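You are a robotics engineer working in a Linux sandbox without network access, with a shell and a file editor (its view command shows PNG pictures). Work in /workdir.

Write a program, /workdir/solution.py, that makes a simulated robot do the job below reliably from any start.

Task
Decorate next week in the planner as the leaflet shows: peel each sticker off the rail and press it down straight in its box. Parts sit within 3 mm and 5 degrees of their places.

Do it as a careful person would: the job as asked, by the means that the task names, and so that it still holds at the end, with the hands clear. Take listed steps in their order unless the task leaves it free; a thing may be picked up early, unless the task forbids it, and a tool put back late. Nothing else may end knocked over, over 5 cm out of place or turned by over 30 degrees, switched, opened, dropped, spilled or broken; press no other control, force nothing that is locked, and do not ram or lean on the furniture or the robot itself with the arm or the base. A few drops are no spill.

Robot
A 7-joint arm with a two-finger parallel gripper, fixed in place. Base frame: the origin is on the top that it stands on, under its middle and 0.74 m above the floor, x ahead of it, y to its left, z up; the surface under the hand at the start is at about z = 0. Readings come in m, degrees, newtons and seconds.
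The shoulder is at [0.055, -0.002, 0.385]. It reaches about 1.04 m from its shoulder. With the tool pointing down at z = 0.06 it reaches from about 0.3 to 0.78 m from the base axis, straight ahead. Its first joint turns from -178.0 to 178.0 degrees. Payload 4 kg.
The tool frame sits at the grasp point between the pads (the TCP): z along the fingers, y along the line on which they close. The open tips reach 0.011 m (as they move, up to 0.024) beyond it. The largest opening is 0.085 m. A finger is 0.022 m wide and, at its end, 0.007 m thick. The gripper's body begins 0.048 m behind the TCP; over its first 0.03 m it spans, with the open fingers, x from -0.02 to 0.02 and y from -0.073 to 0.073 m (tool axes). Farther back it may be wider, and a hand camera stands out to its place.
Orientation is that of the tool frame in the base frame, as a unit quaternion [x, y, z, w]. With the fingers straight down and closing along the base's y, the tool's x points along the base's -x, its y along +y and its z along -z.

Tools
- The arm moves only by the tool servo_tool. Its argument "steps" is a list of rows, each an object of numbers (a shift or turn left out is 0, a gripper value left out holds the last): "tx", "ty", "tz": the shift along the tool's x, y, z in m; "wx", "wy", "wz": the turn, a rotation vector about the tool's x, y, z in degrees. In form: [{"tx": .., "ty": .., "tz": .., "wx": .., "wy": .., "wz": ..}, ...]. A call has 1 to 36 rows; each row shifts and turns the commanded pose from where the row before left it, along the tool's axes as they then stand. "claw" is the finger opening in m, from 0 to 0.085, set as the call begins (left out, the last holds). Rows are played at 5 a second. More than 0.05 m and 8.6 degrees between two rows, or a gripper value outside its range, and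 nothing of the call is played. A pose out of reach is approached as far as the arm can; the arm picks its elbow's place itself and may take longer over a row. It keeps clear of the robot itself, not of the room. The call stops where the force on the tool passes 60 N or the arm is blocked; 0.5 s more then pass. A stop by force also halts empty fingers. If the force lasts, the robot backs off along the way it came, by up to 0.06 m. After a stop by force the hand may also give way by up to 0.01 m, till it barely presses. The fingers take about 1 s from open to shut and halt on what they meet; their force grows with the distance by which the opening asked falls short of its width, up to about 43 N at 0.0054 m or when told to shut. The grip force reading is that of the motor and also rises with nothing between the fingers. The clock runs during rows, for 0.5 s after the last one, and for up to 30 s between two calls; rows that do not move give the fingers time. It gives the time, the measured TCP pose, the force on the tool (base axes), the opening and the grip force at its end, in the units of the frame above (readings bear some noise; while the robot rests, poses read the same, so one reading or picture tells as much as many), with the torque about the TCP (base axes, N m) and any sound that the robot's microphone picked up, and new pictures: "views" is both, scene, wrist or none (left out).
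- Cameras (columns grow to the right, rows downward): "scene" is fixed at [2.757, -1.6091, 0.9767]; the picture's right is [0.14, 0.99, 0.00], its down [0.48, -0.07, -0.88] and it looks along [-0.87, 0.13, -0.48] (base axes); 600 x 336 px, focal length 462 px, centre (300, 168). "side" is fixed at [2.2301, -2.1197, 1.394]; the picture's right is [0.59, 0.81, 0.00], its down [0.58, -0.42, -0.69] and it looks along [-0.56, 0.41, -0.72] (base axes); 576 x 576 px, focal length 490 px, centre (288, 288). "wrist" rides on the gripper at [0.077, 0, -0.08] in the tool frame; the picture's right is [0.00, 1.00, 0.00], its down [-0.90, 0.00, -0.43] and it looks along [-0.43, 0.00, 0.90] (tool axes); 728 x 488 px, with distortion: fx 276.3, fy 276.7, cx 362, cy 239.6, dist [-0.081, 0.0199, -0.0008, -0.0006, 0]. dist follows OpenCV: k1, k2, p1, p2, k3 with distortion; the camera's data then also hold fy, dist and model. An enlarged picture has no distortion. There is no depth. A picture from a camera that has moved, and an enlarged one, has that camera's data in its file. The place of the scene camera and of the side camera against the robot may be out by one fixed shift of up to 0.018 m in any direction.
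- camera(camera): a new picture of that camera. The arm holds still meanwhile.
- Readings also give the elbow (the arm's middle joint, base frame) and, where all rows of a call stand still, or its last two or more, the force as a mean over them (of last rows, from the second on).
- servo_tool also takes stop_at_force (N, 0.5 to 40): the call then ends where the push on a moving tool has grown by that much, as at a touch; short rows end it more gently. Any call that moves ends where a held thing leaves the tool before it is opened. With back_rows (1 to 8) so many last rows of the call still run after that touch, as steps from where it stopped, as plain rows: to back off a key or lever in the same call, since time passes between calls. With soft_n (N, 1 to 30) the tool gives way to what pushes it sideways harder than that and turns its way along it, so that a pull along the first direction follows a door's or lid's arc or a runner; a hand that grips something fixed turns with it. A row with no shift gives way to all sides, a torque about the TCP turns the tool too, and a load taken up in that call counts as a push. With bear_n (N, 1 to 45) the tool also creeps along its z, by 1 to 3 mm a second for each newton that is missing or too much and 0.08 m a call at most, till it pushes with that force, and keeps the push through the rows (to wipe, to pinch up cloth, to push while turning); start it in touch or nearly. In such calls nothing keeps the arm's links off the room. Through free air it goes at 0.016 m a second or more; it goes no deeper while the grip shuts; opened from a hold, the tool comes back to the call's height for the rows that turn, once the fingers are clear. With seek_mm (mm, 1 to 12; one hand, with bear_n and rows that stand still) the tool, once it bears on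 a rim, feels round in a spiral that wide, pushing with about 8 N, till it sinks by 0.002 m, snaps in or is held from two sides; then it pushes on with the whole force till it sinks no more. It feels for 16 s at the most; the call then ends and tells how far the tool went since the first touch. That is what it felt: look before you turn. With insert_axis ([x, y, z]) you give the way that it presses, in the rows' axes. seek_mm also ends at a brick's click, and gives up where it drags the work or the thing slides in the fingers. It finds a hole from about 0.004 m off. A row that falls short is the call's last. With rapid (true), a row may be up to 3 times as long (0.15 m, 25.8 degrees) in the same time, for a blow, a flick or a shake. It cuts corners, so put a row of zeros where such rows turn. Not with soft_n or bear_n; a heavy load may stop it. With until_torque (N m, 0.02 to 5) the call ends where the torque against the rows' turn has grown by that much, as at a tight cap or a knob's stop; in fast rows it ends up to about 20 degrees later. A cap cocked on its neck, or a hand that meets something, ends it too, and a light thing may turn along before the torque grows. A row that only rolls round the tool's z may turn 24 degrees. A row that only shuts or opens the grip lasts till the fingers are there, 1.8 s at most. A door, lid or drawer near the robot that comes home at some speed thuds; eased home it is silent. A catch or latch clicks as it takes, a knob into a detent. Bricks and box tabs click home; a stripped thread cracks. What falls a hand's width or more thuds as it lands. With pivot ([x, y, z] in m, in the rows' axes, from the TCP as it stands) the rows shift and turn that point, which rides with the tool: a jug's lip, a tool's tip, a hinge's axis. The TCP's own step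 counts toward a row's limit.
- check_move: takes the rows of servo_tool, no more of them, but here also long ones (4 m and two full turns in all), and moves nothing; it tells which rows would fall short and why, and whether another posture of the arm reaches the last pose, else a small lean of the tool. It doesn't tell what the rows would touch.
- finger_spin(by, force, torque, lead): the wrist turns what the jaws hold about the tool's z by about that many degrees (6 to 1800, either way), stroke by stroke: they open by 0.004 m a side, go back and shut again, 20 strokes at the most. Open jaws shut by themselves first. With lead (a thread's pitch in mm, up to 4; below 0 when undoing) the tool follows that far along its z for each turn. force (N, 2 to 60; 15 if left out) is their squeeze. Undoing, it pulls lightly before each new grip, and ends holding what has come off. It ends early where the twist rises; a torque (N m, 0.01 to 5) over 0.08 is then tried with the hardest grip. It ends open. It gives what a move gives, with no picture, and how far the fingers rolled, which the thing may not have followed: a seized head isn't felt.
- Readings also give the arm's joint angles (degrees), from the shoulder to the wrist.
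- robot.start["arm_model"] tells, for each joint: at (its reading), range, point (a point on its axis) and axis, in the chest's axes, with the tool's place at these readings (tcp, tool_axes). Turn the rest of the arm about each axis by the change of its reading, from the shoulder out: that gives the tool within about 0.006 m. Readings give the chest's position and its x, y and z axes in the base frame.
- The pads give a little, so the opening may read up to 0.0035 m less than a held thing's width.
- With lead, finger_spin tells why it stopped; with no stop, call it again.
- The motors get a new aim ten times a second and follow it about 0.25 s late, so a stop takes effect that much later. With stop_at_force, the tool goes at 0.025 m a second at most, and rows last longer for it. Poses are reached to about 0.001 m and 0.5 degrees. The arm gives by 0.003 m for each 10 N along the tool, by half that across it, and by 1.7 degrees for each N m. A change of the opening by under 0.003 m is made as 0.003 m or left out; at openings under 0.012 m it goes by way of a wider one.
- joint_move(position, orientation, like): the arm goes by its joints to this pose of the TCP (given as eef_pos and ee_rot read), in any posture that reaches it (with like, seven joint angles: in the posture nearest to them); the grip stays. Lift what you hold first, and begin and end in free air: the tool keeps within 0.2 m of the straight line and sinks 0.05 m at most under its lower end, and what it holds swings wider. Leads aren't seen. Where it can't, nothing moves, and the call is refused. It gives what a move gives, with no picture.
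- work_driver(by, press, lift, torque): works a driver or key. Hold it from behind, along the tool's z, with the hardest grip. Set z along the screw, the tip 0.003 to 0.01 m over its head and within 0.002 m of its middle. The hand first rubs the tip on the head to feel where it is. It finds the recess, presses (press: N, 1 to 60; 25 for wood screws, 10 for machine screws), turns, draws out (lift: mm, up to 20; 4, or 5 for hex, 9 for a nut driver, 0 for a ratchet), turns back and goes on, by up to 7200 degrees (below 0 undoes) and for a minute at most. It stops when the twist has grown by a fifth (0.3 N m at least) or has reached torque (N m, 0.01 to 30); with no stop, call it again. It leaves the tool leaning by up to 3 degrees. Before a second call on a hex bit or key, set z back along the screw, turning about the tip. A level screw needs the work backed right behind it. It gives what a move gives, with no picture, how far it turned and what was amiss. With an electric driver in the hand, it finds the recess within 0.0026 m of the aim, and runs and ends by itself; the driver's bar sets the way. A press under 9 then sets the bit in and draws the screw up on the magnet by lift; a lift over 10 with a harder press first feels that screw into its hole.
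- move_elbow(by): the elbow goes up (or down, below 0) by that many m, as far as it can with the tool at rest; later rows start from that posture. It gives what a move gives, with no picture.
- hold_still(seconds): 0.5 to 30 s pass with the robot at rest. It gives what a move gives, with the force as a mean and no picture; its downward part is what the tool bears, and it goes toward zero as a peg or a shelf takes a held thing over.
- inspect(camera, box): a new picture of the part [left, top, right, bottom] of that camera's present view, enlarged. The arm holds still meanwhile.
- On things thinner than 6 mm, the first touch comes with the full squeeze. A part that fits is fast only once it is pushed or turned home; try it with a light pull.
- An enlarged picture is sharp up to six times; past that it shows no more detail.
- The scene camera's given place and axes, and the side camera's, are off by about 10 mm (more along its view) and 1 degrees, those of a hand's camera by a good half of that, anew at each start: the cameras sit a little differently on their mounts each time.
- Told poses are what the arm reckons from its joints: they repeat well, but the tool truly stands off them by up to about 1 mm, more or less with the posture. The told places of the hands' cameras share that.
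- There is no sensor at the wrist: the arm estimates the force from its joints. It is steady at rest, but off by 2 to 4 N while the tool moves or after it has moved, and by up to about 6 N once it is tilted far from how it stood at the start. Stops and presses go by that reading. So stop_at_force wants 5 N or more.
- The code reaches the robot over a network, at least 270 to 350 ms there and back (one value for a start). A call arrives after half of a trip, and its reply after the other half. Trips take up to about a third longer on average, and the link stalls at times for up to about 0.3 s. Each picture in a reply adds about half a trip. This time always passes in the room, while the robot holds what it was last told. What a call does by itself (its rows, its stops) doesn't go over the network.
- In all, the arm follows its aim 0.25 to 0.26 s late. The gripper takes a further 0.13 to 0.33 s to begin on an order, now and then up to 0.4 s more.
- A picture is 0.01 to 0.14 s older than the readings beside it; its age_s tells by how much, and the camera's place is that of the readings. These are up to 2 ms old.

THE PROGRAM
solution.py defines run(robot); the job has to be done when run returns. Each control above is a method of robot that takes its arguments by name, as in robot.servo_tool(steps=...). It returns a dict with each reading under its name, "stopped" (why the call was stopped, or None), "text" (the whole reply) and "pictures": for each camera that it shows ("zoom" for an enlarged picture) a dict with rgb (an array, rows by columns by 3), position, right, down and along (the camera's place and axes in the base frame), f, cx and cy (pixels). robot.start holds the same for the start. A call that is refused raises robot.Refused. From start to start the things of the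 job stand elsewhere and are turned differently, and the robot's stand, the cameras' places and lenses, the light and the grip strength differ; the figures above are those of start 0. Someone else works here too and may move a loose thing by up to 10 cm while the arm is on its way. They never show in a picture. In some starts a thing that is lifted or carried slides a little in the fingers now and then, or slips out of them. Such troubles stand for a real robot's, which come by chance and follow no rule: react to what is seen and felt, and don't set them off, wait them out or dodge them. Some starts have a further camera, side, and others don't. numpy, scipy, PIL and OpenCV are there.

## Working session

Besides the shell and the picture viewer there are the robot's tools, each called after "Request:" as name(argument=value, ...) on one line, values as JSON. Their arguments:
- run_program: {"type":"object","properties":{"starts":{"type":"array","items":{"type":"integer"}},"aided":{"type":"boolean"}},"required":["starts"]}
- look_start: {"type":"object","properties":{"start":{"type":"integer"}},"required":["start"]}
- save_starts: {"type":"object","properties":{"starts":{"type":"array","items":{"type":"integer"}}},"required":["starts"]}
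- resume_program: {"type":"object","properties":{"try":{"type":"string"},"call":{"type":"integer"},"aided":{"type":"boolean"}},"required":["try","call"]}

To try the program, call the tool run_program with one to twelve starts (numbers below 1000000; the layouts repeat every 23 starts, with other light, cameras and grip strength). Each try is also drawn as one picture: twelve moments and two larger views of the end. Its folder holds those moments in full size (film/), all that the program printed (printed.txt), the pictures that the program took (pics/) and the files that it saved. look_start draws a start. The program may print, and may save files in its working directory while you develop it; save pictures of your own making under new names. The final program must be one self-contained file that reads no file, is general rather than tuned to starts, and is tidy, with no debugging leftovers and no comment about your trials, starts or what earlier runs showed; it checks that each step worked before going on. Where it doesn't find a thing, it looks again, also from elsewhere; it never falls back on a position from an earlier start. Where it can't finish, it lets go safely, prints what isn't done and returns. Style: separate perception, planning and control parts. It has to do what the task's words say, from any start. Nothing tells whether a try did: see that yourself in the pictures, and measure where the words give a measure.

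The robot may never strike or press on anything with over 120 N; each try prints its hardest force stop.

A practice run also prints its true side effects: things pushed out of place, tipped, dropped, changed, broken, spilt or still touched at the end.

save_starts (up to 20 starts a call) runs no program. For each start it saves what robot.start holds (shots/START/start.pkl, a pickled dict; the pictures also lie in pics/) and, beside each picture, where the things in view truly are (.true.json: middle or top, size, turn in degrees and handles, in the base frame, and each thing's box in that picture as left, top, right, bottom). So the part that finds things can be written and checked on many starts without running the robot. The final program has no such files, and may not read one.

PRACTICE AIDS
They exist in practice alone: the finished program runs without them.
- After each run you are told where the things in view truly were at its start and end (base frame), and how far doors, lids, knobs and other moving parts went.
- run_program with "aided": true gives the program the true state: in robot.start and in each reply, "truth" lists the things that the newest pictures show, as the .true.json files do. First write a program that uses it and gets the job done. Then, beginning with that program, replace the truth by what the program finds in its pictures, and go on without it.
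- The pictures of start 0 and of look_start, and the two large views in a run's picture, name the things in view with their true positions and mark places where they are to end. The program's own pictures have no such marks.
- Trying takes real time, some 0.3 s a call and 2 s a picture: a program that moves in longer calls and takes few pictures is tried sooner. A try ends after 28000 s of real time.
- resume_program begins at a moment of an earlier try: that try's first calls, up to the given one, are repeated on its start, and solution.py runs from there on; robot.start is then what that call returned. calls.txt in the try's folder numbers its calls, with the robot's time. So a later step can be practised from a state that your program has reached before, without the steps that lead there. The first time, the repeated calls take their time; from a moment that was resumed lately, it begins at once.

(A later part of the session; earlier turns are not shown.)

```bash
cd /workdir; cat src/e_find.py; cat dev/harness.py; cat dev/sm.py
```

```text
def guess_planner(view, around, reach):
    """(score, frame) of the likeliest planner on its mat; the frame may be half a turn out."""
    planes = turned(shift(*around, PAGE_HEIGHT), range(0, 180, 6))
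    return mat_pattern(0.012, MAT_HALF_LENGTH - 0.03).find(view, planes, (reach, reach), 0.4)


def find_planner(view, guess, filled, reach=0.05, yaws=range(-6, 7)):
    """The planner's frame near a guess, with the marks that show it, or (None, None)."""
    score, page = grid_pattern(filled).find(view, turned(guess, yaws), (reach, reach), 0.2)
    return fit_page(view, page, filled) if score > 0.55 else (None, None)


def spot_planner(view, around, filled):
    """The planner's frame wherever a view from above shows it, or None."""
    _, guess = guess_planner(view, around, 0.36)
    return find_planner(view, guess, filled, 0.05, [*range(-8, 9), *range(172, 189)])[0]


def track_planner(view, page, filled):
    """The planner's frame as a near view shows it, or None unless it lies about where it did."""
    def sharp(points):
        points = apply(page, points)
        return view.read(points)[1] & (view.slant_pixel_size(points) < 0.0014)

    _, rough = mat_pattern(0.004, PAGES_HALF[0] + 0.05, filled).find(view, [page], (0.11, 0.0), 0.1)
    score, near = grid_pattern(filled, 0.001, sharp).find(view, turned(page, range(-3, 4)), (0.016, 0.016), 0.5)
    if score < 0.55 or apart(rough, page)[0] > 0.022:
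        return None
    return fit_page(view, near, filled, (0.002, 0.0015))[0]


def calibrate(all_marks, page):
    """The mount's error and the planner's frame that best explain several views, and the misfit in metres."""
    def unpack(values):
        own = [nudge(part) for part in values[10:].reshape(-1, 6)]
        return nudge(values[:6]), level(*values[6:10]), own

    def misfit(values):
        error, planner, own = unpack(values)
        misses = [marks.misses(planner @ drift, error) / marks.spread for marks, drift in zip(all_marks, own)]
        drifts = values[10:].reshape(-1, 6) / ([0.0004] * 3 + [0.001] * 3)
        priors = [values[:6] / ([0.005] * 3 + [0.01] * 3), [(values[8] - PAGE_HEIGHT) / 0.0006], drifts.ravel()]
        return np.concatenate(misses + priors)

    start = np.r_[np.zeros(6), page[:2, 3], PAGE_HEIGHT, yaw_of(page), np.zeros(6 * len(all_marks))]
    scale = np.where(np.arange(len(start)) == 9, 0.1, 0.001)
    fit = least_squares(misfit, least_squares(misfit, start, x_scale=scale).x, x_scale=scale, loss="soft_l1")
    return fit.x[:6], unpack(fit.x)[1], float(np.abs(fit.x[10:].reshape(-1, 6)[:, :3]).max())


LOOK_PITCH, LOOK_WHITE = 0.00025, 200.0
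LEAST_SIGHT, SIGHT_FOR_TURN = 40e-6, 220e-6  # areas of a sticker that tell its place, and its turn too


def read_face(view, place, size, white):
    """A sticker's face in the view, scaled so that the given white reads as LOOK_WHITE."""
    rgb, shown = view.read(apply(place, plane_grid(size[0] / 2, size[1] / 2, LOOK_PITCH)))
    return rgb * (LOOK_WHITE / white), bool(shown.all())


def rail_pattern(pitch, part):
    """The rail's white bar against the darker things around it; part(x, y) tells what of it to go by."""
    grid = plane_grid(RAIL_HALF_LENGTH + 0.03, RAIL_DEPTH / 2 + 0.015, pitch)
    bar = (np.abs(grid[..., :2]) < (RAIL_HALF_LENGTH, RAIL_DEPTH / 2)).all(-1, keepdims=True)
    rgb = np.where(bar, (210, 210, 210), (130, 130, 130)).astype(np.float32)
    return Pattern(cv2.GaussianBlur(rgb, (0, 0), 0.8), part(np.abs(grid[..., 0]), grid[..., 1]), pitch, whiteness)


def find_rail(view, guess):
    """The rail's frame near a guess, or None unless the view shows both of its ends."""
    stages = [(0.004, lambda x, y: x >= 0, range(-20, 21), (0.13, 0.12), 0.6, 0.35),  # the whole bar
              (0.001, lambda x, y: y > 0.011, np.arange(-2, 2.1, 0.2), (0.002, 0.012), 0.4, 0.6),  # its far edge
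              (0.001, lambda x, y: (y > 0.011) & (x > RAIL_HALF_LENGTH - 0.03), [0], (0.08, 0.001), 0.8, 0.6)]  # its far corners
    middle = guess @ shift(0, RAIL_DEPTH / 2)
    for pitch, part, yaws, reach, least_share, least_score in stages:
        score, middle = rail_pattern(pitch, part).find(view, turned(middle, yaws), reach, least_share)
        if score < least_score:
            return None
    return middle @ shift(0, -RAIL_DEPTH / 2)


def rail_white(view, place):
    """The colour of the bare rail behind a sticker."""
    rgb, _ = view.read(apply(place @ shift(0, 0.030), plane_grid(0.015, 0.001, 0.001)))
    return np.maximum(np.median(rgb, (0, 1)), 1)


def fit_outline(view, guess, size, reach):
    """The frame near a guess at which a rectangle of this size lies best on colour edges."""
    def best(planes, reach, pitch):
        w, h = round(size[0] / 2 / pitch), round(size[1] / 2 / pitch)
        upright, across = np.zeros((2, 2 * h + 1, 2 * w + 1), np.float32)
        upright[:, [0, -1]], across[[0, -1]] = 1, 1
        grid, found = plane_grid(size[0] / 2 + reach, size[1] / 2 + reach, pitch), []
        for plane in planes:
            rgb, shown = view.read(apply(plane, grid))
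            rise, run = (np.sqrt(np.linalg.norm(part, axis=-1)) * shown
                         for part in np.gradient(cv2.GaussianBlur(tone(rgb), (0, 0), 1.0), axis=(0, 1)))
            scores = (cv2.matchTemplate(run.astype(np.float32), upright, cv2.TM_CCORR)
                      + cv2.matchTemplate(rise.astype(np.float32), across, cv2.TM_CCORR))
            row, column = np.unravel_index(np.argmax(scores), scores.shape)
            x, y = column - (scores.shape[1] - 1) / 2, (scores.shape[0] - 1) / 2 - row
            found.append((scores[row, column], plane @ shift(x * pitch, y * pitch)))
        return max(found, key=lambda item: item[0])[1]

    rough = best(turned(guess, np.arange(-6, 6.1, 1.5)), reach, 0.0005)
    return best(turned(rough, np.arange(-1.2, 1.3, 0.3)), 0.001, 0.0002)


def find_stickers(view, rail):
    """The stickers on the part of the rail that the view shows."""
    strip = plane_grid(RAIL_HALF_LENGTH - 0.005, 0.002, 0.001)
    xs = strip[0, :, 0]
    front, front_shown = view.read(apply(rail @ shift(0, 0.010), strip))
    back, back_shown = view.read(apply(rail @ shift(0, RAIL_DEPTH - 0.006), strip))
    shown = (front_shown & back_shown & view.read(apply(rail @ shift(0, -0.022), strip))[1]).all(0)
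    bare = cv2.blur(tone(back), (15, 5)).mean(0)
    taken = (np.linalg.norm(tone(front) - bare, axis=-1).mean(0) > 0.14) & shown
    taken = cv2.morphologyEx(np.pad(taken, 9).astype(np.uint8), cv2.MORPH_CLOSE, np.ones(9, np.uint8)).ravel()
    stickers = []
    for first, last in np.flatnonzero(np.diff(taken)).reshape(-1, 2) - 8:
        size = min((TALL, WIDE), key=lambda size: abs(size[0] - (last - first) * 0.001))
        if abs(size[0] - (last - first) * 0.001) > 0.009 or not shown[max(first - 3, 0):last + 3].all():
            continue
        place = fit_outline(view, rail @ shift(xs[first:last].mean(), 0.003), size, 0.006)
        look, whole = read_face(view, place, size, rail_white(view, place))
        if whole:
            stickers.append(Sticker(size, inverse(rail) @ place, look))
    return stickers


def likeness(a, b):
    """How well the designs of two faces agree, from -1 to 1, allowing for a small shift."""
    a, b = (cv2.GaussianBlur(tone(look), (0, 0), 4) for look in (a, b))
    return float(cv2.matchTemplate(a, b[14:-14, 14:-14], cv2.TM_CCOEFF_NORMED).max())


def find_on_rail(view, rail, sticker):
    """The sticker's frame and face near its known place on the rail, or (None, None)."""
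    place = fit_outline(view, rail @ sticker.place, sticker.size, 0.006)
    look, whole = read_face(view, place, sticker.size, rail_white(view, place))
    return (place, look) if whole and likeness(look, sticker.look) > 0.35 else (None, None)


class Face:
    """A sticker on white paper, to be read like a view at points of its own frame."""

    def __init__(self, sticker, blur):
        rgb = np.pad(sticker.look, ((24, 24), (24, 24), (0, 0)), constant_values=LOOK_WHITE)
        self.rgb = cv2.GaussianBlur(rgb.astype(np.float32), (0, 0), blur / LOOK_PITCH)

    def read(self, points):
        uv = (points[..., :2] * (1, -1) / LOOK_PITCH + (np.array(self.rgb.shape[1::-1]) - 1) / 2).astype(np.float32)
        return cv2.remap(self.rgb, uv, None, cv2.INTER_LINEAR, borderMode=cv2.BORDER_REPLICATE), np.ones(uv.shape[:2], bool)


def match_face(view, place, sticker, part, searches):
    """Find a sticker near a place, going by part(points) of that place as far as the view shows it, in searches
    of (pitch, yaws, reach). Return the score, its frame against the place, and the area of it that is in sight."""
    score, offset = Pattern.HIDDEN, np.eye(4)
    for pitch, yaws, reach in searches:
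        grid = plane_grid(*(np.divide(sticker.size, 2) + 0.004), pitch)
        rgb, shown = view.read(apply(place, grid))
        mask = shown & part(grid)
        area = (mask & inside(grid, sticker.size)).sum() * pitch ** 2
        if area < LEAST_SIGHT:
            return Pattern.HIDDEN, np.eye(4), area
        face = Face(sticker, 0.5 * max(view.pixel_size(place[:3, 3]), pitch))
        planes = turned(inverse(offset), yaws if area > SIGHT_FOR_TURN else [0])
        score, place_on_face = Pattern(rgb, mask, pitch, tone).find(face, planes, (reach, reach))
        offset = inverse(place_on_face)
    return score, offset, area


def is_on_rail(view, place, sticker):
    """Whether what the fingers leave in sight of a sticker agrees with its sitting at this place."""
    def over_white(points):
        return inside(points, sticker.size) | (points[..., 1] > 0)

    score, _, area = match_face(view, place, sticker, over_white, [(0.001, [0], 0.003)])
    return score > 0.4 or area < SIGHT_FOR_TURN


def offset_in_box(view, page, sticker, filled, part):
    """The frame of a sticker on the page against its box, going by part(points) of the box; None if it is not there.
    A sticker that the gripper hides is taken to lie true."""
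    def in_question(points):
        return part(points) & ~covered(apply(sticker.box.place, points), set(filled) - {sticker.box}, 0.002)

    searches = (0.001, range(-12, 13, 2), 0.012), (LOOK_PITCH, np.arange(-2, 2.1, 0.4), 0.0015)
    score, offset, _ = match_face(view, page @ sticker.box.place, sticker, in_question, searches)
    return offset if score > 0.6 or score == Pattern.HIDDEN else None


def colour_gap(a, b):
    """How unlike two faces are in colour and in coarse design."""
    def coarse(look):
        return tone(cv2.resize(look[8:-8, 8:-8], (3, 3), interpolation=cv2.INTER_AREA))

    return float(np.linalg.norm(coarse(a) - coarse(b), axis=-1).mean())


def leaflet_pattern(pitch):
    """The pictured planner's mauve cover around its two white pages."""
    fine = plane_grid(0.205, 0.135, pitch)
    points = fine / LEAFLET_SCALE
    x, y = np.abs(points[..., 0]), np.abs(points[..., 1])
    rgb = np.full(fine.shape, (178, 178, 172), np.float32)
    rgb[(x < 0.1915) & (y < 0.12)] = (160, 122, 138)
    rgb[(x > 0.009) & (x < PAGES_HALF[0]) & (y < PAGES_HALF[1])] = (180, 186, 194)
    mask = (x < 0.022) | (x > 0.185) | (y > 0.107) | (points[..., 1] > 0.09)
    return Pattern(cv2.GaussianBlur(rgb, (0, 0), 0.6), mask, pitch, tone)


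def find_leaflet(view, rail):
    """The frame of the leaflet behind the rail, or None."""
    def leaning(foot, yaws, depths):
        return [foot @ turn("z", yaw) @ shift(0, depth) @ turn("x", LEAFLET_LEAN) for yaw in yaws for depth in depths]

    face = rail @ shift(0, LEAFLET_BEHIND_RAIL)
    stages = [(0.007, np.arange(-40, 41, 8), np.arange(-0.2, 0.23, 0.025), (0.3, 0.014)),
              (0.004, np.arange(-9, 10, 3), np.arange(-0.032, 0.033, 0.008), (0.024, 0.008)),
              (0.002, np.arange(-2, 3), np.arange(-0.008, 0.009, 0.004), (0.008, 0.004))]
    for pitch, yaws, depths, reach in stages:
        foot = level(*face[:2, 3], LEAFLET_MIDDLE_HEIGHT, yaw_of(face))
        score, face = leaflet_pattern(pitch).find(view, leaning(foot, yaws, depths), reach, 0.55)
    return face if score > 0.6 else None


def read_leaflet(view, face):
    """The faces that the leaflet shows, by box, or None if the view misses part of it."""
    face = face @ np.diag([LEAFLET_SCALE, LEAFLET_SCALE, 1, 1])
    looks = {}
    for box in BOXES:
        looks[box], whole = read_face(view, face @ box.place, box.size, LOOK_WHITE)
        if not whole:
            return None
    insides = {box: cv2.GaussianBlur(look[16:-16, 16:-16], (0, 0), 4) for box, look in looks.items()}
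    means = {box: inside.mean((0, 1)) for box, inside in insides.items()}
    usual = tone(np.median(list(means.values()), 0))
    empty = [box for box in BOXES if np.percentile(np.linalg.norm(tone(insides[box]) - usual, axis=-1), 70) < 0.165]
    if not empty:
        return None
    pictured = {}
    for box in BOXES:
        if box not in empty:
            nearest = sorted(empty, key=lambda other: np.hypot(other.x - box.x, other.y - box.y))[:3]
            pictured[box] = looks[box] * (LOOK_WHITE / np.mean([means[other] for other in nearest], 0))
    return pictured


def assign_boxes(stickers, pictured):
    """Give each sticker the box in which the leaflet shows it; return the boxes left without one."""
    def match(sticker, box):
        return likeness(sticker.look, pictured[box]) - colour_gap(sticker.look, pictured[box]) if sticker.size == box.size else -9.0

    boxes = list(pictured)
    matches = np.array([[match(sticker, box) for box in boxes] for sticker in stickers]).reshape(len(stickers), len(boxes))
    for sticker in stickers:
        sticker.box = None
    for i, j in zip(*linear_sum_assignment(matches, maximize=True)):
        if matches[i, j] > 0.12:
            stickers[i].box = boxes[j]
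    return [box for box in boxes if all(sticker.box != box for sticker in stickers)]


# ---- dev harness
import pickle, time as _time, traceback
np.set_printoptions(precision=2, suppress=True, linewidth=170)
_LOG = open("log.txt", "w"); _CALLS = open("mycalls.txt", "w"); _S = dict(n=0, truth={}, pics=0, job=None, t=0, name='', t0=_time.time(), fresh=set())
def log(*a): print('[%d %.0fs]' % (_S['n'], _S['t']), *a, file=_LOG, flush=True)
def fmt(T): return 'None' if T is None else '(%.1f %.1f %.1f | %.1f)' % (*(T[:3, 3] * 1000), yaw_of(T))
_STD = ('time', 'eef_pos', 'ee_rot', 'wrist_force', 'mean force', 'moment', 'finger_gap', 'gripper_force', 'joint angles', 'elbow', "joints allow a turn about the tool's z of", 'chest position', 'chest axes')
class _Proxy:
    def __init__(s, r):
        s.r = r; s.start = r.start; s.Refused = r.Refused; s.note(r.start)
    def note(s, rep):
        _S['t'] = rep.get('time', _S['t'])
        if rep.get('truth'):
            _S['fresh'] = {t['name'] for t in rep['truth']}
            for t in rep['truth']: _S['truth'][t['name']] = t
    def __getattr__(s, k):
        f = getattr(s.r, k)
        def g(**kw):
            _S['n'] += 1; t0, c0 = _time.time(), _time.process_time()
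            try: rep = f(**kw)
            except s.Refused as e:
                log('REFUSED', k, str(e)[:200]); raise
            s.note(rep); print(_S['n'], k, len(kw.get('steps', [])), 'sim %.1f' % _S['t'], 'at %.1f took %.1f cpu %.1f' % (t0 - _S['t0'], _time.time() - t0, c0), rep.get('eef_pos'), rep.get('wrist_force'), rep.get('finger_gap'), (rep.get('stopped') or '')[:50], file=_CALLS, flush=True)
            st = rep.get('stopped')
            if st and 'as much as was asked' not in st: log('STOP', k, st[:90], rep.get('wrist_force'))
            odd = [l for l in rep.get('text', '').split('\n') if l and l.split(':')[0] not in _STD and k not in ('camera', 'inspect') and not l.startswith('stopped')]
            if odd: log('TEXT', k, ' | '.join(odd)[:200])
            return rep
        return g
def true_page():
    t = _S['truth'].get('open weekly planner')
    if t: return level(*t['centre'][:2], 0.02, t['yaw'])
_NAMES = {'SAT row 3': 'blue', 'MON row 2': 'yellow', 'WED row 3': 'green', 'THU row 2': 'black', 'NOTES row 1': 'teal', 'SUN row 2': 'red', 'FRI row 1': 'pink', 'TUE row 1': 'brown', 'SAT-SUN strip': 'purple', 'MON-TUE strip': 'orange'}
def true_of(sticker):
    for n, t in _S['truth'].items():
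        if sticker.box and n.startswith(_NAMES.get(sticker.box.name, '?')) and n in _S['fresh']: return t
def true_err(sticker):
    t, P = true_of(sticker), true_page()
    if t is None or P is None: return ''
    return 'TRUE ' + fmt(inverse(P @ sticker.box.place) @ level(*t['centre'], t['yaw'])) + ' tilt %g z %s' % (t['tilt'], np.round(np.array(t['foot_top_z']) * 1000))
def wrap(owner, name, after=None, before=None):
    f = owner[name] if isinstance(owner, dict) else getattr(owner, name)
    def g(*a, **k):
        if before: before(*a, **k)
        r = f(*a, **k)
        if after: after(r, *a, **k)
        return r
    if isinstance(owner, dict): owner[name] = g
    else: setattr(owner, name, g)
G = globals()
_view_init = View.__init__
def _vi(s, picture, mount=None, tool=None, opening=0.0):
    _view_init(s, picture, mount, tool, opening); s.picture, s.opening, s.n = picture, opening, _S['n']
View.__init__ = _vi
def keep(view, tag, **extra):
    pic = dict(view.picture); pic['rgb'] = cv2.imencode('.png', pic['rgb'])[1]
    pickle.dump(dict(pic=pic, tool=view.tool, opening=view.opening, mount=view.mount.values, truth=[_S['truth'][n] for n in _S['fresh']], **extra), open('%03d_%s.pkl' % (view.n, tag), 'wb'))
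def sd(s): return dict(size=s.size, place=s.place, look=s.look.astype(np.float16), box=s.box and s.box.name)
wrap(G, 'guess_planner', lambda r, *a: log('guess %.2f' % r[0], fmt(r[1])))
wrap(G, 'spot_planner', lambda r, v, *a: (log('spot', fmt(r), 'true', fmt(true_page())), keep(v, 'spot')))
wrap(G, 'find_planner', lambda r, v, g, *a: (log(' planner', fmt(r[0]), r[1] and len(r[1].rays)), r[0] is None and keep(v, 'noplanner', guess=g)))
wrap(G, 'calibrate', lambda r, *a: log('calib', r[0] * 1000, fmt(r[1]), 'misfit %.1f' % (r[2] * 1000)))
wrap(G, 'find_rail', lambda r, v, g: log('rail at', fmt(None if r is None else inverse(g) @ r), _S['face']))
wrap(G, 'find_leaflet', lambda r, v, p: (log('leaflet', fmt(None if r is None else inverse(p) @ r), _S['face']), keep(v, 'leaflet', rail=p)))
wrap(G, 'read_leaflet', lambda r, *a: log('read', r and len(r)))
wrap(G, 'find_stickers', lambda r, v, p: (log('rail', ' '.join('%.1f/%.1f/%.1f' % (s.place[0, 3] * 1000, s.place[1, 3] * 1000, yaw_of(s.place)) for s in r)), keep(v, 'rail', rail=p)))
wrap(G, 'assign_boxes', lambda r, s, p: log('assign', [_NAMES.get(k.box and k.box.name) for k in s], 'left', [b.name for b in r][:3]))
wrap(G, 'plan_sticker', lambda p, *a: log('plan', p and '%d/%d side %d tilts %d/%d' % (yaw_of(p.hold.strip), p.hold.skew, np.sign((inverse(turn('z', -p.hold.skew)) @ p.hold.grip)[0, 0]), p.pick_tilt, p.lay_tilt), p and np.round(p.posture)))
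wrap(G, 'find_on_rail', lambda r, v, p, s: (log('on rail', fmt(None if r[0] is None else inverse(p @ s.place) @ r[0])), keep(v, 'onrail', rail=p, sticker=sd(s))))
wrap(Pattern, 'find', lambda r, *a: _S.update(face='%.2f' % r[0]))
wrap(G, 'track_planner', lambda r, v, p, f: (_S.update(fit=fmt(None if r is None else inverse(p @ f[-1].place) @ r @ f[-1].place) + ' ' + _S['face']), (r is None or apart(r, p)[0] > 0.002) and log('track', _S['fit']), r is None and keep(v, 'notrack', page=p, filled=[b.name for b in f])))
wrap(G, 'is_on_rail', lambda r, v, p, s: (log('still', r, _S['face'], _S['area']), r or keep(v, 'still', place=p, sticker=sd(s))))
wrap(G, 'match_face', lambda r, *a: _S.update(area='%.0f' % (r[2] * 1e6), face='%.2f' % r[0]))
def _oib(r, v, p, s, filled, part):
    whole = part is everything
    tag = 'lies' if whole else 'seat%d' % round(v.opening * 1000)
    t = true_of(s); h = _S['job'].hand
    tr = '' if t is None else 'T' + fmt(inverse(p @ s.box.place) @ level(*t['centre'], t['yaw'])) + ' t%g' % t['tilt']
    log(tag, _S['face'], fmt(r), 'a' + _S['area'], tr, 'pg', _S['fit'], 'lag %.1f' % ((h.pose[2, 3] - h.aim[2, 3]) * 1000), true_err(s) if whole else '')
    keep(v, tag, page=p, sticker=sd(s), filled=[b.name for b in filled], hold=None if whole else (yaw_of(part.__self__.strip), part.__self__.skew))
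wrap(G, 'offset_in_box', _oib)
wrap(Job, 'peel', lambda r, j, *a: log('peeled gap', j.hand.opening), lambda j, s, *a: log('=====', _NAMES.get(s.box.name), 'real %.0f' % (_time.time() - _S['t0'])))
wrap(Hand, 'press', lambda r, h, g, f: _S.setdefault('pr', []).append('%.1f/%.1f/%.0f' % ((h.pose[2, 3] - g[-1][2, 3]) * 1000, (h.pose[2, 3] - h.aim[2, 3]) * 1000, h.reading['wrist_force'][2])))
wrap(Job, 'press_down', lambda *a: log('presses', ' '.join(_S.pop('pr', []))))
wrap(Trouble, '__init__', before=lambda s, m: log('TROUBLE', m))
wrap(Job, '__init__', lambda r, j, *a: _S.update(job=j))
CAP = 1e9
def _cap(j, *a):
    if _time.time() - _S['t0'] > CAP: raise Trouble('time cap')
wrap(Job, 'make_fast', lambda r, j, *a: _cap(j))
_run = run
def run(robot):
    try: _run(_Proxy(robot))
    except Exception:
        log(traceback.format_exc()); print(traceback.format_exc()[-400:])
    log('end real %.0f' % (_time.time() - _S['t0']))
"""sm.py run [all]: one line per sticker"""
import sys,glob,re
def nums(s): return [float(x) for x in re.findall(r'-?\d+\.?\d*',s)]
def short(m):
    if m is None or m=='None': return 'None'
    x,y,z,a=nums(m); return '%g,%g,%g'%(x+0,y+0,a+0)
allv=len(sys.argv)>2
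for d in sorted(glob.glob('/workdir/runs/%s*'%sys.argv[1]),key=lambda d:int(d.split('start')[1])):
    parts=open(d+'/log.txt').read().split('=====')
    print('##',d.split('/')[-1],'survey calls',parts[0].strip().split('\n')[-1].split()[0],re.findall('TROUBLE.*|Traceback',parts[0]),parts[-1].strip().split('\n')[-1])
    for p in parts[1:]:
        L=p.split('\n'); out=[L[0].split()[0]]; odd=False; fin=None
        for l in L[1:]:
            b=l.split('] ',1)[-1]
            if b.startswith('plan '): out.append(re.sub(r' side (-?1) tilts ',lambda m:'+' if m[1]=='1' else '-',b[5:].split(' [')[0]))
            elif b.startswith('seat'):
                m=re.match(r'seat(\d+) (\S+) (None|\(.*?\)) a(\d+)',b)
                out.append(('S' if int(m[1])<2 else 'o')+short(m[3])+('a'+m[4] if int(m[4])<300 else '')+('?'+m[2] if float(m[2])<0.8 else ''))
            elif b.startswith('lies'):
                m=re.match(r'lies (\S+) (None|\(.*?\))',b); t=re.search(r'TRUE (\(.*?\)) tilt (\S+) z \[(.*?)\]',b)
                out.append('L'+short(m[2])); fin=(m[2],t)
            elif b.startswith(('TROUBLE','STOP','Traceback','TEXT')) and 'time cap' not in b: out.append('<'+b.replace('servo_tool stopped in ','').replace('TROUBLE ','')[:28]+'>'); odd=True
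            elif b.startswith('track'): out.append('trk'+short(re.match(r'track (None|\(.*?\))',b)[1])) if b.startswith('track None') or max(map(abs,nums(b)[:2]))>4 else None
        if fin and fin[1]: out.append('TRUE'+short(fin[1][1])+(' z'+fin[1][3] if fin[1][2]!='0' else ''))
        big=fin is None or fin[0]=='None' or (lambda v:(v[0]**2+v[1]**2)**.5>1.7 or abs(v[3])>2.5)(nums(fin[0]))
        if allv or odd or big or out[0] in ('purple','orange') or sum(o[0]=='S' for o in out[1:])>1: print('  ',' '.join(out))
```

```bash
cd /workdir; cat src/a_head.py src/b_things.py src/c_view.py
```

```text
"""Decorate the planner as the leaflet shows.

The file has four parts: geometry and what is known of the things, perception (pictures to places),
planning (places to tool poses) and control (moves, checks and the job itself).
All lengths are in metres, all angles in degrees unless a name says otherwise.
"""
import itertools
from dataclasses import dataclass

import cv2
import numpy as np
from scipy.optimize import least_squares, linear_sum_assignment
from scipy.spatial.transform import Rotation


# ======================================================================================================
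# Geometry
# ======================================================================================================

def frame(rotation, origin=(0.0, 0.0, 0.0)):
    pose = np.eye(4)
    pose[:3, :3] = rotation
    pose[:3, 3] = origin
    return pose


def shift(x=0.0, y=0.0, z=0.0):
    return frame(np.eye(3), (x, y, z))


def turn(axis, degrees):
    i, j = {"x": (1, 2), "y": (2, 0), "z": (0, 1)}[axis]
    cos, sin = np.cos(np.radians(degrees)), np.sin(np.radians(degrees))
    pose = np.eye(4)
    pose[i, i], pose[i, j], pose[j, i], pose[j, j] = cos, -sin, sin, cos
    return pose


def level(x, y, z, yaw):
    return shift(x, y, z) @ turn("z", yaw)


def nudge(values):
    """A frame from a shift and a rotation vector (radians)."""
    return frame(Rotation.from_rotvec(values[3:6]).as_matrix(), values[:3])


def inverse(pose):
    return frame(pose[:3, :3].T, -pose[:3, :3].T @ pose[:3, 3])


def apply(pose, points):
    return np.asarray(points, float) @ pose[:3, :3].T + pose[:3, 3]


def yaw_of(pose):
    return float(np.degrees(np.arctan2(pose[1, 0], pose[0, 0])))


def apart(a, b):
    """Distance and angle between two frames."""
    angle = Rotation.from_matrix(a[:3, :3].T @ b[:3, :3]).magnitude()
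    return float(np.linalg.norm(a[:3, 3] - b[:3, 3])), float(np.degrees(angle))


def within(error, bounds):
    """Whether a small frame stays within a (distance, angle) of no change at all."""
    return bool(np.all(np.less(apart(np.eye(4), error), bounds)))


def flattened(pose, height):
    return level(*pose[:2, 3], height, yaw_of(pose))


def between(a, b, share):
    rotation = Rotation.from_matrix(a[:3, :3].T @ b[:3, :3]).as_rotvec() * share
    return frame(a[:3, :3] @ Rotation.from_rotvec(rotation).as_matrix(), a[:3, 3] + (b[:3, 3] - a[:3, 3]) * share)


def subdivide(start, goals, step, angle):
    """Poses along straight lines through the goals, at most a step and an angle apart."""
    poses = []
    for goal in goals:
        distance, rotation = apart(start, goal)
        count = max(1, int(np.ceil(max(distance / step, rotation / angle))))
        poses += [between(start, goal, (i + 1) / count) for i in range(count)]
        start = goal
    return poses


def inside(points, size):
    """Which points lie over a rectangle of this size around the origin."""
    return (np.abs(points[..., :2]) < np.divide(size, 2)).all(-1)


def plane_grid(half_x, half_y, pitch):
    """Points of the plane z = 0 around its origin, laid out as the pixels of an upright picture."""
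    columns, rows = round(half_x / pitch), round(half_y / pitch)
    x, y = np.meshgrid(np.arange(-columns, columns + 1) * pitch, np.arange(rows, -rows - 1, -1) * pitch)
    return np.stack([x, y, np.zeros_like(x)], -1)


# ======================================================================================================
# What is known of the things
# ======================================================================================================

# The planner's frame lies on the open pages, at the middle of the spiral, with y toward the headings.
PAGE_HEIGHT = 0.020
PAGES_HALF = (0.187, 0.113)
SPIRAL_HALF_WIDTH, SPIRAL_RISE = 0.016, 0.018
MAT_HALF_LENGTH = 0.36
COLUMNS = (-0.1645, -0.1240, -0.0835, -0.0430, 0.0430, 0.0835, 0.1240, 0.1645)
HEADINGS = ("NOTES", "MON", "TUE", "WED", "THU", "FRI", "SAT", "SUN")
ROWS = (0.0643, 0.0103, -0.0437)
STRIP_ROW = -0.0899
TALL, WIDE, SMALL = (0.038, 0.048), (0.078, 0.032), (0.038, 0.032)

# The rail's frame lies on its top, at the middle of its front edge. The planner lies loose before it.
RAIL_FROM_PLANNER = shift(0.0, 0.160, 0.059)
RAIL_HALF_LENGTH, RAIL_DEPTH = 0.345, 0.04

# The leaflet's frame lies on its face, at the middle of the pictured planner.
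LEAFLET_LEAN, LEAFLET_MIDDLE_HEIGHT, LEAFLET_SCALE = 60.0, 0.128, 1.037
LEAFLET_BEHIND_RAIL = 0.22

# The fingers' shut ends lie this far beyond the TCP.
TIP_REACH = 0.024
PAD_HALF_WIDTH = 0.011


@dataclass(frozen=True)
class Box:
    name: str
    x: float
    y: float
    size: tuple

    @property
    def place(self):
        return shift(self.x, self.y)

    @property
    def outline(self):
        """Half the width and height of the printed outline."""
        return self.size[0] / 2 + (0.00065 if self.size == WIDE else 0.0004), self.size[1] / 2 + 0.0003

    def covers(self, points, margin=0.0):
        return inside(points - (self.x, self.y, 0), np.add(self.size, 2 * margin))


@dataclass(eq=False)
class Sticker:
    size: tuple
    place: np.ndarray  # where it sits, in the rail's frame
    look: np.ndarray  # its face, with white paper as the measure of brightness
    box: Box = None


BOXES = [Box(f"{heading} row {row + 1}", x, y, TALL)
         for heading, x in zip(HEADINGS, COLUMNS) for row, y in enumerate(ROWS)]
BOXES += [Box(f"{HEADINGS[i]}-{HEADINGS[i + 1]} strip", (COLUMNS[i] + COLUMNS[i + 1]) / 2, STRIP_ROW, WIDE) for i in (1, 4, 6)]
BOXES += [Box("WED strip", COLUMNS[3], STRIP_ROW, SMALL)]


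def gripper_blocks(opening):
    """The gripper as convex blocks, each given by its corners in the tool frame."""
    g = opening / 2
    sections = [  # per block: (z, half size in x, inner y, outer y) at its two ends
        [(TIP_REACH, 0.011, g, g + 0.0068), (-0.014, 0.011, g, g + 0.0068)],
        [(0.020, 0.0075, g, g + 0.0125), (-0.022, 0.0135, g, g + 0.016)],
        [(-0.012, 0.0195, g, g + 0.012), (-0.070, 0.0195, 0.0, g / 3 + 0.022)],
        [(-0.018, 0.0135, g + 0.010, g + 0.031), (-0.066, 0.0135, 0.02, g / 2 + 0.064)],
        [(-0.066, 0.0135, 0.0, g / 3 + 0.064), (-0.077, 0.0135, 0.0, g / 3 + 0.063)],
        [(-0.077, 0.0195, 0.0, 0.058), (-0.095, 0.0195, 0.0, 0.04)],
    ]
    return [np.array([(sx * half, side * y, z) for z, half, inner, outer in ends for sx in (-1, 1) for y in (inner, outer)])
            for ends in sections for side in (-1, 1)]


# ======================================================================================================
# Perception
# ======================================================================================================

class Mount:
    """How the wrist camera truly sits against its told place."""

    def __init__(self):
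        self.values = np.zeros(6)

    @property
    def error(self):
        return nudge(self.values)


class View:
    """A picture that can be read at points in space."""

    def __init__(self, picture, mount=None, tool=None, opening=0.0):
        self.rgb = np.asarray(picture["rgb"], np.float32)
        u, _, vt = np.linalg.svd(np.column_stack([picture["right"], picture["down"], picture["along"]]))
        self.told = frame(u @ vt, picture["position"])
        self.focal = np.array([picture["f"], picture.get("fy", picture["f"])], float)
        self.centre = np.array([picture["cx"], picture["cy"]], float)
        self.distortion = np.array(picture.get("dist", np.zeros(5)), float)
        self.mount = mount or Mount()
        self.tool = tool
        self.clear = self._clear_of_gripper(opening)

    @property
    def pose(self):
        return self.told @ self.mount.error

    def pixels(self, points):
        local = apply(inverse(self.pose), points)
        depth = np.maximum(local[..., 2], 1e-3)
        x, y = np.clip(local[..., 0] / depth, -4, 4), np.clip(local[..., 1] / depth, -4, 4)
        k1, k2, p1, p2, k3 = self.distortion
        r2 = x * x + y * y
        gain = 1 + r2 * (k1 + r2 * (k2 + r2 * k3))
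        bent = np.stack([x * gain + 2 * p1 * x * y + p2 * (r2 + 2 * x * x),
                         y * gain + p1 * (r2 + 2 * y * y) + 2 * p2 * x * y], -1)
        return np.where(local[..., 2:] > 1e-3, bent * self.focal + self.centre, -1e4)

    def read(self, points):
        """Colours at a 2D array of points, and whether the picture shows each point."""
        uv = self.pixels(points).astype(np.float32)
        return (cv2.remap(self.rgb, uv, None, cv2.INTER_LINEAR, borderMode=cv2.BORDER_REPLICATE),
                cv2.remap(self.clear, uv, None, cv2.INTER_NEAREST) > 0)

    def pixel_size(self, points):
        return np.linalg.norm(np.asarray(points) - self.pose[:3, 3], axis=-1) / self.focal[0]

    def slant_pixel_size(self, points):
        """How far a pixel stretches over a level surface at these points."""
        rays = np.asarray(points) - self.pose[:3, 3]
        return self.pixel_size(points) * np.linalg.norm(rays, axis=-1) / np.abs(rays[..., 2])

    def _clear_of_gripper(self, opening):
        """The gripper hides what its pads may cover, and what looks black where the rest of it may be."""
        def widened(mask, share):
            size = 2 * round(self.focal[0] * share) + 1
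            return cv2.dilate(mask.astype(np.uint8), np.ones((size, size), np.uint8))

        def outline(blocks):
            mask = np.zeros(self.rgb.shape[:2], np.uint8)
            for block in blocks:
                cv2.fillConvexPoly(mask, cv2.convexHull(np.round(self.pixels(apply(self.tool, block))).astype(np.int32)), 1)
            return widened(mask, 0.015 if self.mount.values.any() else 0.05)

        hidden = np.zeros(self.rgb.shape[:2], np.uint8)
        if self.tool is not None:
            blocks = gripper_blocks(opening)
            black = cv2.blur(self.rgb, (3, 3)).max(-1) < 0.36 * np.percentile(self.rgb, 97)
            hidden = outline(blocks[:2]) | outline(blocks) & widened(black, 0.007)
        hidden[:2], hidden[-2:], hidden[:, :2], hidden[:, -2:] = 1, 1, 1, 1
        return 1 - hidden
```

```bash
cd /workdir; cat src/d_search.py
```

```text
def tone(rgb, pitch=None):
    """Log brightness and two log colour ratios: a change of light or colour cast only adds to them."""
    r, g, b = np.moveaxis(np.log(np.asarray(rgb, np.float32) + 12), -1, 0)
    return np.stack([(r + g + b) / 7.5, r - g, b - (r + g) / 2], -1)


def ink(rgb, pitch):
    """How much darker each pixel is than the paper around it, up to the darkness of a printed line."""
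    grey = rgb.mean(-1)
    size = 2 * round(0.004 / pitch) + 1
    paper = cv2.morphologyEx(grey, cv2.MORPH_CLOSE, np.ones((size, size), np.uint8))
    return cv2.GaussianBlur(np.minimum(1 - grey / (paper + 1), 0.35), (0, 0), 1.0)[..., None]


def whiteness(rgb, pitch):
    return np.log(rgb.min(-1, keepdims=True) + 12)


class Pattern:
    """The expected look of a flat thing, to be searched for in a view."""

    HIDDEN = -1.0  # the score of a place of which the view shows too little

    def __init__(self, rgb, mask, pitch, describe):
        self.pitch, self.describe = pitch, describe
        self.features = describe(rgb.astype(np.float32), pitch)
        self.mask = mask.astype(np.float32)
        self.half = (np.array(mask.shape[::-1]) - 1) / 2 * pitch

    def scores(self, rgb, shown, least_share):
        """Normalised correlation at every offset, over the pixels that the view shows."""
        def slide(a, b):
            return cv2.matchTemplate(a, b, cv2.TM_CCORR)

        shown = shown.astype(np.float32)
        count = np.maximum(slide(shown, self.mask), 1)
        product = power = own_power = 0
        for seen, own in zip(np.moveaxis(self.describe(rgb, self.pitch), -1, 0), np.moveaxis(self.features, -1, 0)):
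            seen, own = seen - seen.mean(), own - own.mean()
            seen_sum, own_sum = slide(seen * shown, self.mask), slide(shown, own * self.mask)
            product = product + slide(seen * shown, own * self.mask) - seen_sum * own_sum / count
            power = power + slide(seen * seen * shown, self.mask) - seen_sum ** 2 / count
            own_power = own_power + slide(shown, own * own * self.mask) - own_sum ** 2 / count
        share = count / self.mask.sum()
        score = product / np.sqrt(np.maximum(power, 0.1 * own_power).clip(1e-6) * own_power.clip(1e-6))
        return np.where(share >= least_share, score * share ** 0.2, self.HIDDEN)

    def find(self, view, planes, reach, least_share=0.5):
        """The best (score, frame) within a reach (x, y) of the origins of the given planes."""
        grid = plane_grid(self.half[0] + reach[0], self.half[1] + reach[1], self.pitch)
        best = (self.HIDDEN, planes[0])
        for plane in planes:
            scores = self.scores(*view.read(apply(plane, grid)), least_share)
            row, column = np.unravel_index(np.argmax(scores), scores.shape)
            if scores[row, column] > best[0]:
                x, y = column - (scores.shape[1] - 1) / 2, (scores.shape[0] - 1) / 2 - row
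                best = (float(scores[row, column]), plane @ shift(x * self.pitch, y * self.pitch))
        return best


def turned(pose, yaws):
    return [pose @ turn("z", yaw) for yaw in yaws]


class Print:
    """The printed lines of the planner's pages."""

    PITCH, HALF = 0.0001, (0.2, 0.12)
    PAPER, LINE, BAND = (220, 220, 220), (105, 110, 120), (85, 100, 150)

    def __init__(self):
        columns, rows = (2 * round(half / self.PITCH) + 1 for half in self.HALF)
        sheet = np.full((rows, columns, 3), self.PAPER, np.uint8)
        for box in BOXES:
            w, h = box.outline
            cv2.rectangle(sheet, self._pixel(box.x - w, box.y + h), self._pixel(box.x + w, box.y - h), self.LINE, 4)
            if box.size == TALL:
                cv2.rectangle(sheet, self._pixel(box.x - w, box.y + h + 0.0023),
                              self._pixel(box.x + w, box.y + h + 0.0007), self.BAND, -1)
        self.levels = [sheet]
        for _ in range(5):
            self.levels.append(cv2.pyrDown(self.levels[-1]))

    def _pixel(self, x, y):
        return round((x + self.HALF[0]) / self.PITCH), round((self.HALF[1] - y) / self.PITCH)

    def read(self, points, blur):
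        """Colours at a 2D array of page points, as blurred as pixels of that size show them."""
        index = int(np.clip(round(np.log2(blur / self.PITCH)), 0, len(self.levels) - 1))
        uv = (points[..., :2] * (1, -1) + self.HALF) / (self.PITCH * 2 ** index)
        return cv2.remap(self.levels[index], uv.astype(np.float32), None, cv2.INTER_LINEAR,
                         borderMode=cv2.BORDER_REPLICATE).astype(np.float32)


PRINT = Print()


def on_pages(points):
    x, y = np.abs(points[..., 0]), np.abs(points[..., 1])
    return (x > SPIRAL_HALF_WIDTH) & (x < PAGES_HALF[0]) & (y < PAGES_HALF[1])


def covered(points, boxes, margin):
    hidden = np.zeros(points.shape[:-1], bool)
    for box in boxes:
        hidden |= box.covers(points, margin)
    return hidden


def mat_pattern(pitch, half_length, filled=()):
    """White pages between two ends of a green mat, but for the boxes that hold a sticker."""
    grid = plane_grid(half_length, PAGES_HALF[1] - 0.01, pitch)
    rgb = np.where(on_pages(grid)[..., None], (200, 203, 206), (50, 85, 75))
    return Pattern(cv2.GaussianBlur(rgb.astype(np.float32), (0, 0), 0.8), ~covered(grid, filled, 0.005), pitch, tone)


def everything(points):
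    return np.ones(points.shape[:-1], bool)


def grid_pattern(filled, pitch=0.0015, part=everything):
    """The boxes of the pages, but for those that hold a sticker; part(points) tells what of them to go by."""
    grid = plane_grid(PAGES_HALF[0], PAGES_HALF[1], pitch)
    x, y = np.abs(grid[..., 0]), grid[..., 1]
    mask = (x > 0.022) & (x < 0.18) & (y > -0.108) & (y < 0.092) & part(grid)
    return Pattern(PRINT.read(grid, pitch), mask & ~covered(grid, filled, 0.003), pitch, ink)


@dataclass
class LineMarks:
    """Where a view shows printed lines: rays from the camera, and the lines that they should meet."""
    told: np.ndarray
    rays: np.ndarray
    points: np.ndarray
    normals: np.ndarray
    spread: np.ndarray

    def misses(self, page, mount_error):
        camera = inverse(page) @ self.told @ mount_error
        directions = self.rays @ camera[:3, :3].T
        hits = camera[:3, 3] - directions * (camera[2, 3] / directions[:, 2])[:, None]
        return ((hits - self.points) * self.normals).sum(1)

    def both_ways(self):
        """How many marks there are on the scarcer of the two line directions."""
        upright = int((np.abs(self.normals[:, 0]) > 0.5).sum())
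        return min(upright, len(self.normals) - upright)


def line_probes():
    """Middles and normals of short pieces of the boxes' left, right and upper lines."""
    probes = set()
    for box in BOXES:
        w, h = box.outline
        for side, share in itertools.product((-1, 1), (-0.45, 0.45)):
            x = np.clip(box.x + side * (w + 0.00085), 0.005 - PAGES_HALF[0], PAGES_HALF[0] - 0.005)
            probes.add((round(x, 5), round(box.y + share * h, 4), 1, 0))
        for x in np.arange(-w + 0.01, w, 0.0195):
            probes.add((round(box.x + x, 4), round(box.y + h, 4), 0, 1))
            if box.size != TALL:
                probes.add((round(box.x + x, 4), round(box.y - h, 4), 0, 1))
    probes = np.array(sorted(probes))
    zeros = np.zeros((len(probes), 1))
    return np.hstack([probes[:, :2], zeros]), np.hstack([probes[:, 2:], zeros])


def mark_lines(view, page, filled, reach):
    """Find each printed line within a reach of where the page's frame puts it."""
    step, half_width = 0.0002, 18
    points, normals = line_probes()
    slack = round(reach / step)
    across = np.arange(-half_width - slack, half_width + slack + 1) * step
    tangents = normals[:, [1, 0, 2]]
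    spots = (points[:, None, None] + normals[:, None, None] * across[None, None, :, None]
             + tangents[:, None, None] * np.linspace(-0.006, 0.006, 9)[None, :, None, None])
    flat = spots.reshape(-1, len(across), 3)
    colours, shown = view.read(apply(page, flat))
    shown = (shown & ~covered(flat, filled, 0.0003)).reshape(len(points), -1).all(1)
    profiles = np.log(colours.mean(-1) + 5).reshape(spots.shape[:3]).mean(1)
    slope = np.linspace(-1, 1, 2 * half_width + 1)
    slope /= np.linalg.norm(slope)

    def detrend(rows):
        rows = rows - rows.mean(-1, keepdims=True)
        return rows - (rows @ slope)[..., None] * slope

    kept, offsets, spread = [], [], []
    for i in np.flatnonzero(shown):
        pixel = 0.001 / np.linalg.norm(np.subtract(*view.pixels(apply(page, [points[i], points[i] + 0.001 * normals[i]]))))
        own = PRINT.read(spots[i, 4:5], pixel * 0.7).mean(-1)
        own = detrend(np.log(cv2.GaussianBlur(own, (0, 0), 0.4 * pixel / step)[0, slack:len(across) - slack] + 5))
        windows = detrend(np.lib.stride_tricks.sliding_window_view(profiles[i], len(own)))
        gains = windows @ own / (own @ own)
        scores = gains * np.linalg.norm(own) / (np.linalg.norm(windows, axis=1) + 1e-6)
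        k = int(np.argmax(np.where((gains > 0.3) & (gains < 2.5), scores * np.minimum(gains, 1), -1)))
        if 0 < k < len(scores) - 1 and scores[k] > 0.8 and 0.3 < gains[k] < 2.5:
            kept.append(i)
            offsets.append((peak_of(gains, k) - slack) * step)
            spread.append(0.0001 + 0.15 * pixel)
    found = apply(inverse(view.pose) @ page, points[kept] + normals[kept] * np.array(offsets)[:, None])
    return LineMarks(view.told, found, points[kept], normals[kept], np.array(spread))


def peak_of(values, index):
    """The place, finer than one sample, of the peak at or beside an index."""
    index = int(np.clip(index - 1 + np.argmax(values[index - 1:index + 2]), 1, len(values) - 2))
    before, middle, after = values[index - 1:index + 2]
    return index + float(np.clip((after - before) / (2 * max(2 * middle - before - after, 1e-9)), -1, 1))


def fit_page(view, page, filled, reaches=(0.004, 0.0015)):
    """The page's frame as this view shows it and the marks used, or (None, None) with too few lines."""
    marks = None
    for reach in reaches:
        marks = mark_lines(view, page, filled, reach)
        if marks.both_ways() < 2 or len(marks.rays) < 8:
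            return None, None

        def misfit(values):
            misses = marks.misses(page @ nudge(values), view.mount.error) / marks.spread
            return np.r_[misses, values[2:5] / (0.001, 0.003, 0.003)]

        fit = least_squares(misfit, np.zeros(6), loss="soft_l1", x_scale=0.001)
        page = page @ nudge(fit.x)
    return (page, marks) if np.median(np.abs(fit.fun[:-3])) < 2 else (None, None)
```

```bash
cd /workdir; python3 dev/sm.py 029 all | grep -E "##|/-?(38|45|50|55|60)[+-]|S.*S" | cut -c1-230; nproc; uptime
```

```text
## 029_start0 survey calls [25 [] [300 642s] end real 2911
   blue 0/45+35/68 S0.5,-1,0.4 o0.5,-1.2,0.4a256 o0.2,-1.2,0a67 L0.5,-1.2,0 L0.5,-1.2,0 TRUE0,-1.3,0
   yellow 0/0+35/68 S0.3,-1.7,0.4 trk-0.5,-4.6,0.7 S0,-1,0.4 o-0.3,-1,-0.4 o-0.5,-1,-0.8 L0,-0.7,-0.4 L0,-0.7,-0.4 TRUE0.2,-0.1,0
   red 0/38+35/68 S0.3,-1,0.8 o0.3,-1,0.8 o0,-0.8,0a128 L0.3,-1.2,0.4 L0,-1.2,0.4 TRUE0.7,-1.2,0
   pink 0/45+35/68 S1.5,-0.2,0.4 S-0.8,1,-1.2 o-0.7,0.2,-0.4a252 o-0.8,0,0a80?0.72 L-1,-0.2,-0.4 L-1,-0.2,-0.4 TRUE-1.5,0.7,0
## 029_start1 survey calls [24 [] [331 680s] end real 2708
   blue 0/-60-35/68 S0,-3.2,-0.4 S0.2,0.2,0.8a248 o0,0.8,0a152 o0,0,0a11?-1.00 L0.2,0.5,0.4 L0.2,0.5,0.4 TRUE0,-0.3,0
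   yellow 0/-50-35/68 S-1.7,-1.5,0.4 S0.7,0,-0.4 o1,0,0a196 o0.8,0.2,0a43 L0.7,-0.3,-0.8 L0.7,0,-0.8 TRUE0,-0.3,-1 z20. 23.
   green 0/-30-35/68 S0,-2,-1.2 S0.2,0.7,0.4 o0.2,0.5,0.8 o0,0.5,0a191 L0.2,0.5,0.8 L0.2,0.5,0.8 TRUE0,0.7,1
   black 0/-15-35/68 S0,-1.7,-0.4 S0.5,1,0 o1,4.5,0.4 S-0.2,0,-0.4 o-0.2,0.5,0.4 o-0.2,0.7,-0.4 L0,0.2,-0.4 L0,0.2,0.4 TRUE0,0.7,0
   teal 0/-30-35/68 S-0.7,-1.8,-0.8 S0,-0.7,0.4 o-0.2,-1,0.4 o-0.2,-0.5,0a218 L0,-0.5,0 L0,-0.5,0 TRUE0.5,-0.3,0
   pink 0/0-35/68 S-0.7,-1.8,-0.4 S0.7,0,0.4 o0.7,0,0.4 o0.7,0,0.4?0.79 L0.5,0,0 L0.5,0,0 TRUE1.5,-0.3,0
## 029_start2 survey calls [31 [] [280 606s] end real 2872
   blue 0/-18-55/68 S0.5,0.2,-0.8 o0.5,6.2,0.4 S-2.3,-1.7,1.2 S-0.3,-1.5,-0.8 o0,-1,-0.4 o-0.3,-1,-1.2 L-0.3,-1.2,-0.8 L-0.3,-1.2,-0.4 TRUE-0.3,-2.3,-1
   green 0/0+35/68 <STOP row 3: the held thing l> S-1.5,-0.5,0.4 S-0.7,-0.3,-0.8 o-0.7,-0.3,-0.8 o-0.7,0,-1.2 L-0.5,-0.2,-0.8 L-0.5,-0.2,-0.8 TRUE-0.8,-0.1,-1
   red 0/0+35/68 S-1.5,-0.7,0.4 S0.5,1,-0.4 o0,1,-2 o-0.2,1,-2.8 L0.8,0.7,-0.4 L0.8,0.7,-0.4 TRUE1,-0.4,-1
## 029_start5 survey calls [32 [] [293 622s] end real 2794
   yellow 0/0+35/68 S-1,-1.3,0.4 S-0.2,0.2,0.4 o-0.5,0.2,-0.4 o-0.5,0.2,-0.4 L-0.2,0.2,-0.4 L-0.2,0.2,-0.4 TRUE0,-0.3,0
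   pink 0/38+35/68 S0.5,-0.8,0?0.79 o0.5,-1,0.4 o0.5,-1,0a212?0.76 L0,-1.2,0.4 L0.2,-1.2,0 TRUE0.6,-1.8,0
## 029_start7 survey calls [24 [] [310 645s] end real 3225
   blue 0/-60-35/68 S-0.5,0,0a127 o0,0,0a29?-1.00 o0,0,0a8?-1.00 L-0.3,-0.5,-0.4 L-0.3,-0.5,-0.4 TRUE-1,-1.3,0
   yellow 0/-45-35/68 S-0.7,0.5,-0.8a225 o-0.2,0.8,0a119 o0,0,0a32?-1.00 L-0.7,0.5,-0.8 L-0.5,0.5,-0.8 TRUE-1,0.7,-1
   green 0/-38-35/68 S-1,-1.5,-0.8 S0.5,0.2,0 o0.2,0,-0.8a241 o0.5,0.5,0a84 L0.5,0,-0.4 L0.5,0,-0.4 TRUE0,-0.3,0
   black 0/-15-35/68 S0,0.7,0.8 o-0.5,-2.8,-3.2 S0,-2.5,-1.6 S-0.7,-1,-0.8 o-0.7,-1,-0.8 o-0.3,-0.7,0.4 L-0.2,-1,0.4 L-0.2,-1,0.4 TRUE0,-1.3,0
## 029_start12 survey calls [23 [] [302 647s] end real 3697
   blue 0/38+35/68 S0.8,0.5,-0.4 S0.8,0.5,-0.4 o0.8,0.5,0a84 L1.2,0,0.4 L1.2,0,0.4 TRUE1,-0.3,0
   yellow 0/0-35/68 S-0.3,-2.2,-0.8 S-0.5,1,0.4 o-0.2,1,1.2 o0,1,1.2 L-0.5,1.2,0.8 L-0.5,1,0.8 TRUE-1,0.7,1
   teal 0/15+35/68 S0.3,-1.5,-0.4 S-0.3,0.3,0.4 o-0.2,0.2,-0.8 o-0.5,1.2,-0.4 L-0.3,0.5,0.4 L-0.3,0.5,0.4 TRUE-0.5,-0.3,1
   red 0/38+35/68 S0.5,-0.3,0.4 o0,-0.2,-0.8a271 o0.2,-0.5,0a99 L0.2,0,0.4 L0.2,0,0 TRUE0.5,0.7,0
   pink 0/50+35/68 S1.2,-0.8,-0.4 o1.5,-0.8,0a190 o0,0,0a21?-1.00 L1,-1,0.4 L1,-1,0.4 TRUE1.5,-0.3,0
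## 029_start16 survey calls [28 [] [289 639s] end real 2725
   blue 0/-18-18/68 S0,0,0.4 o0,3.2,-0.8 S-1.5,-1.3,-0.4 S0.7,-1.5,-0.4 o0.7,-1.3,-0.4 o1,-1.2,0.4 L0.5,-1.5,-0.4 L0.5,-1.5,-0.4 TRUE1,-2.3,-1
   yellow 0/-25-35/68 <STOP row 8: the held thing l> S0.6,-2.7,-0.4 S-0.7,-0.8,0.4 o-0.7,-0.8,0.4 o-0.7,-0.8,0.4a275 L-1,-1,-0.4 L-1,-1,-0.4 TRUE-1,-1.3,0
   green 0/0+35/68 S-0.7,-2.3,0.4 S-0.5,0,-0.4 o-0.5,0,-0.4 o-0.7,0,-1.2 L-0.2,-0.5,-0.8 L-0.2,-0.5,-0.4 TRUE0,-0.3,-1
   black 0/0+35/68 S0.3,-2.5,0.4 S-0.5,0,-0.4 o-0.5,0,-0.4 o-0.2,-0.2,0.4 L-0.8,-0.7,-0.4 L-0.8,-0.7,-0.4 TRUE0,-1.3,-1
## 029_start19 survey calls [25 [] [319 672s] end real 3793
   blue 0/55+35/68 S0.8,0.5,-0.4 o0.5,-0.5,0.4a238 o0,0,0a31?-1.00 L0.5,-0.5,0.8 L0.5,-0.5,0.8 TRUE1,-0.3,1
   yellow 0/0-35/68 S0,-1.5,0.4 o0,-1.5,0.4 o1.7,2.3,0.8 S0.3,1.7,-0.4 S0,-1.7,-0.4 o0,-1.7,-0.4 o0.2,-1.7,-0.4 L0,-1.7,-0.4 L0,-1.7,-0.4 TRUE0,-2.3,0
   red 0/50+35/68 S0.7,0.2,-0.4 o0.5,-0.5,-0.4a276 o0.5,-0.5,0a71 L0.8,-0.7,0.4 L0.8,-0.7,0.4 TRUE0.5,0.7,0
   pink 0/55+35/68 S1.4,-1.6,0 S0.3,0,-0.4 o0.3,0,-0.4 o0.5,0.2,0a65?0.72 L0.2,-0.2,0.4 L0.2,-0.2,0.4 TRUE0.5,0.7,0
2
 15:46:25 up  8:38,  0 users,  load average: 0.05, 0.12, 0.08
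```

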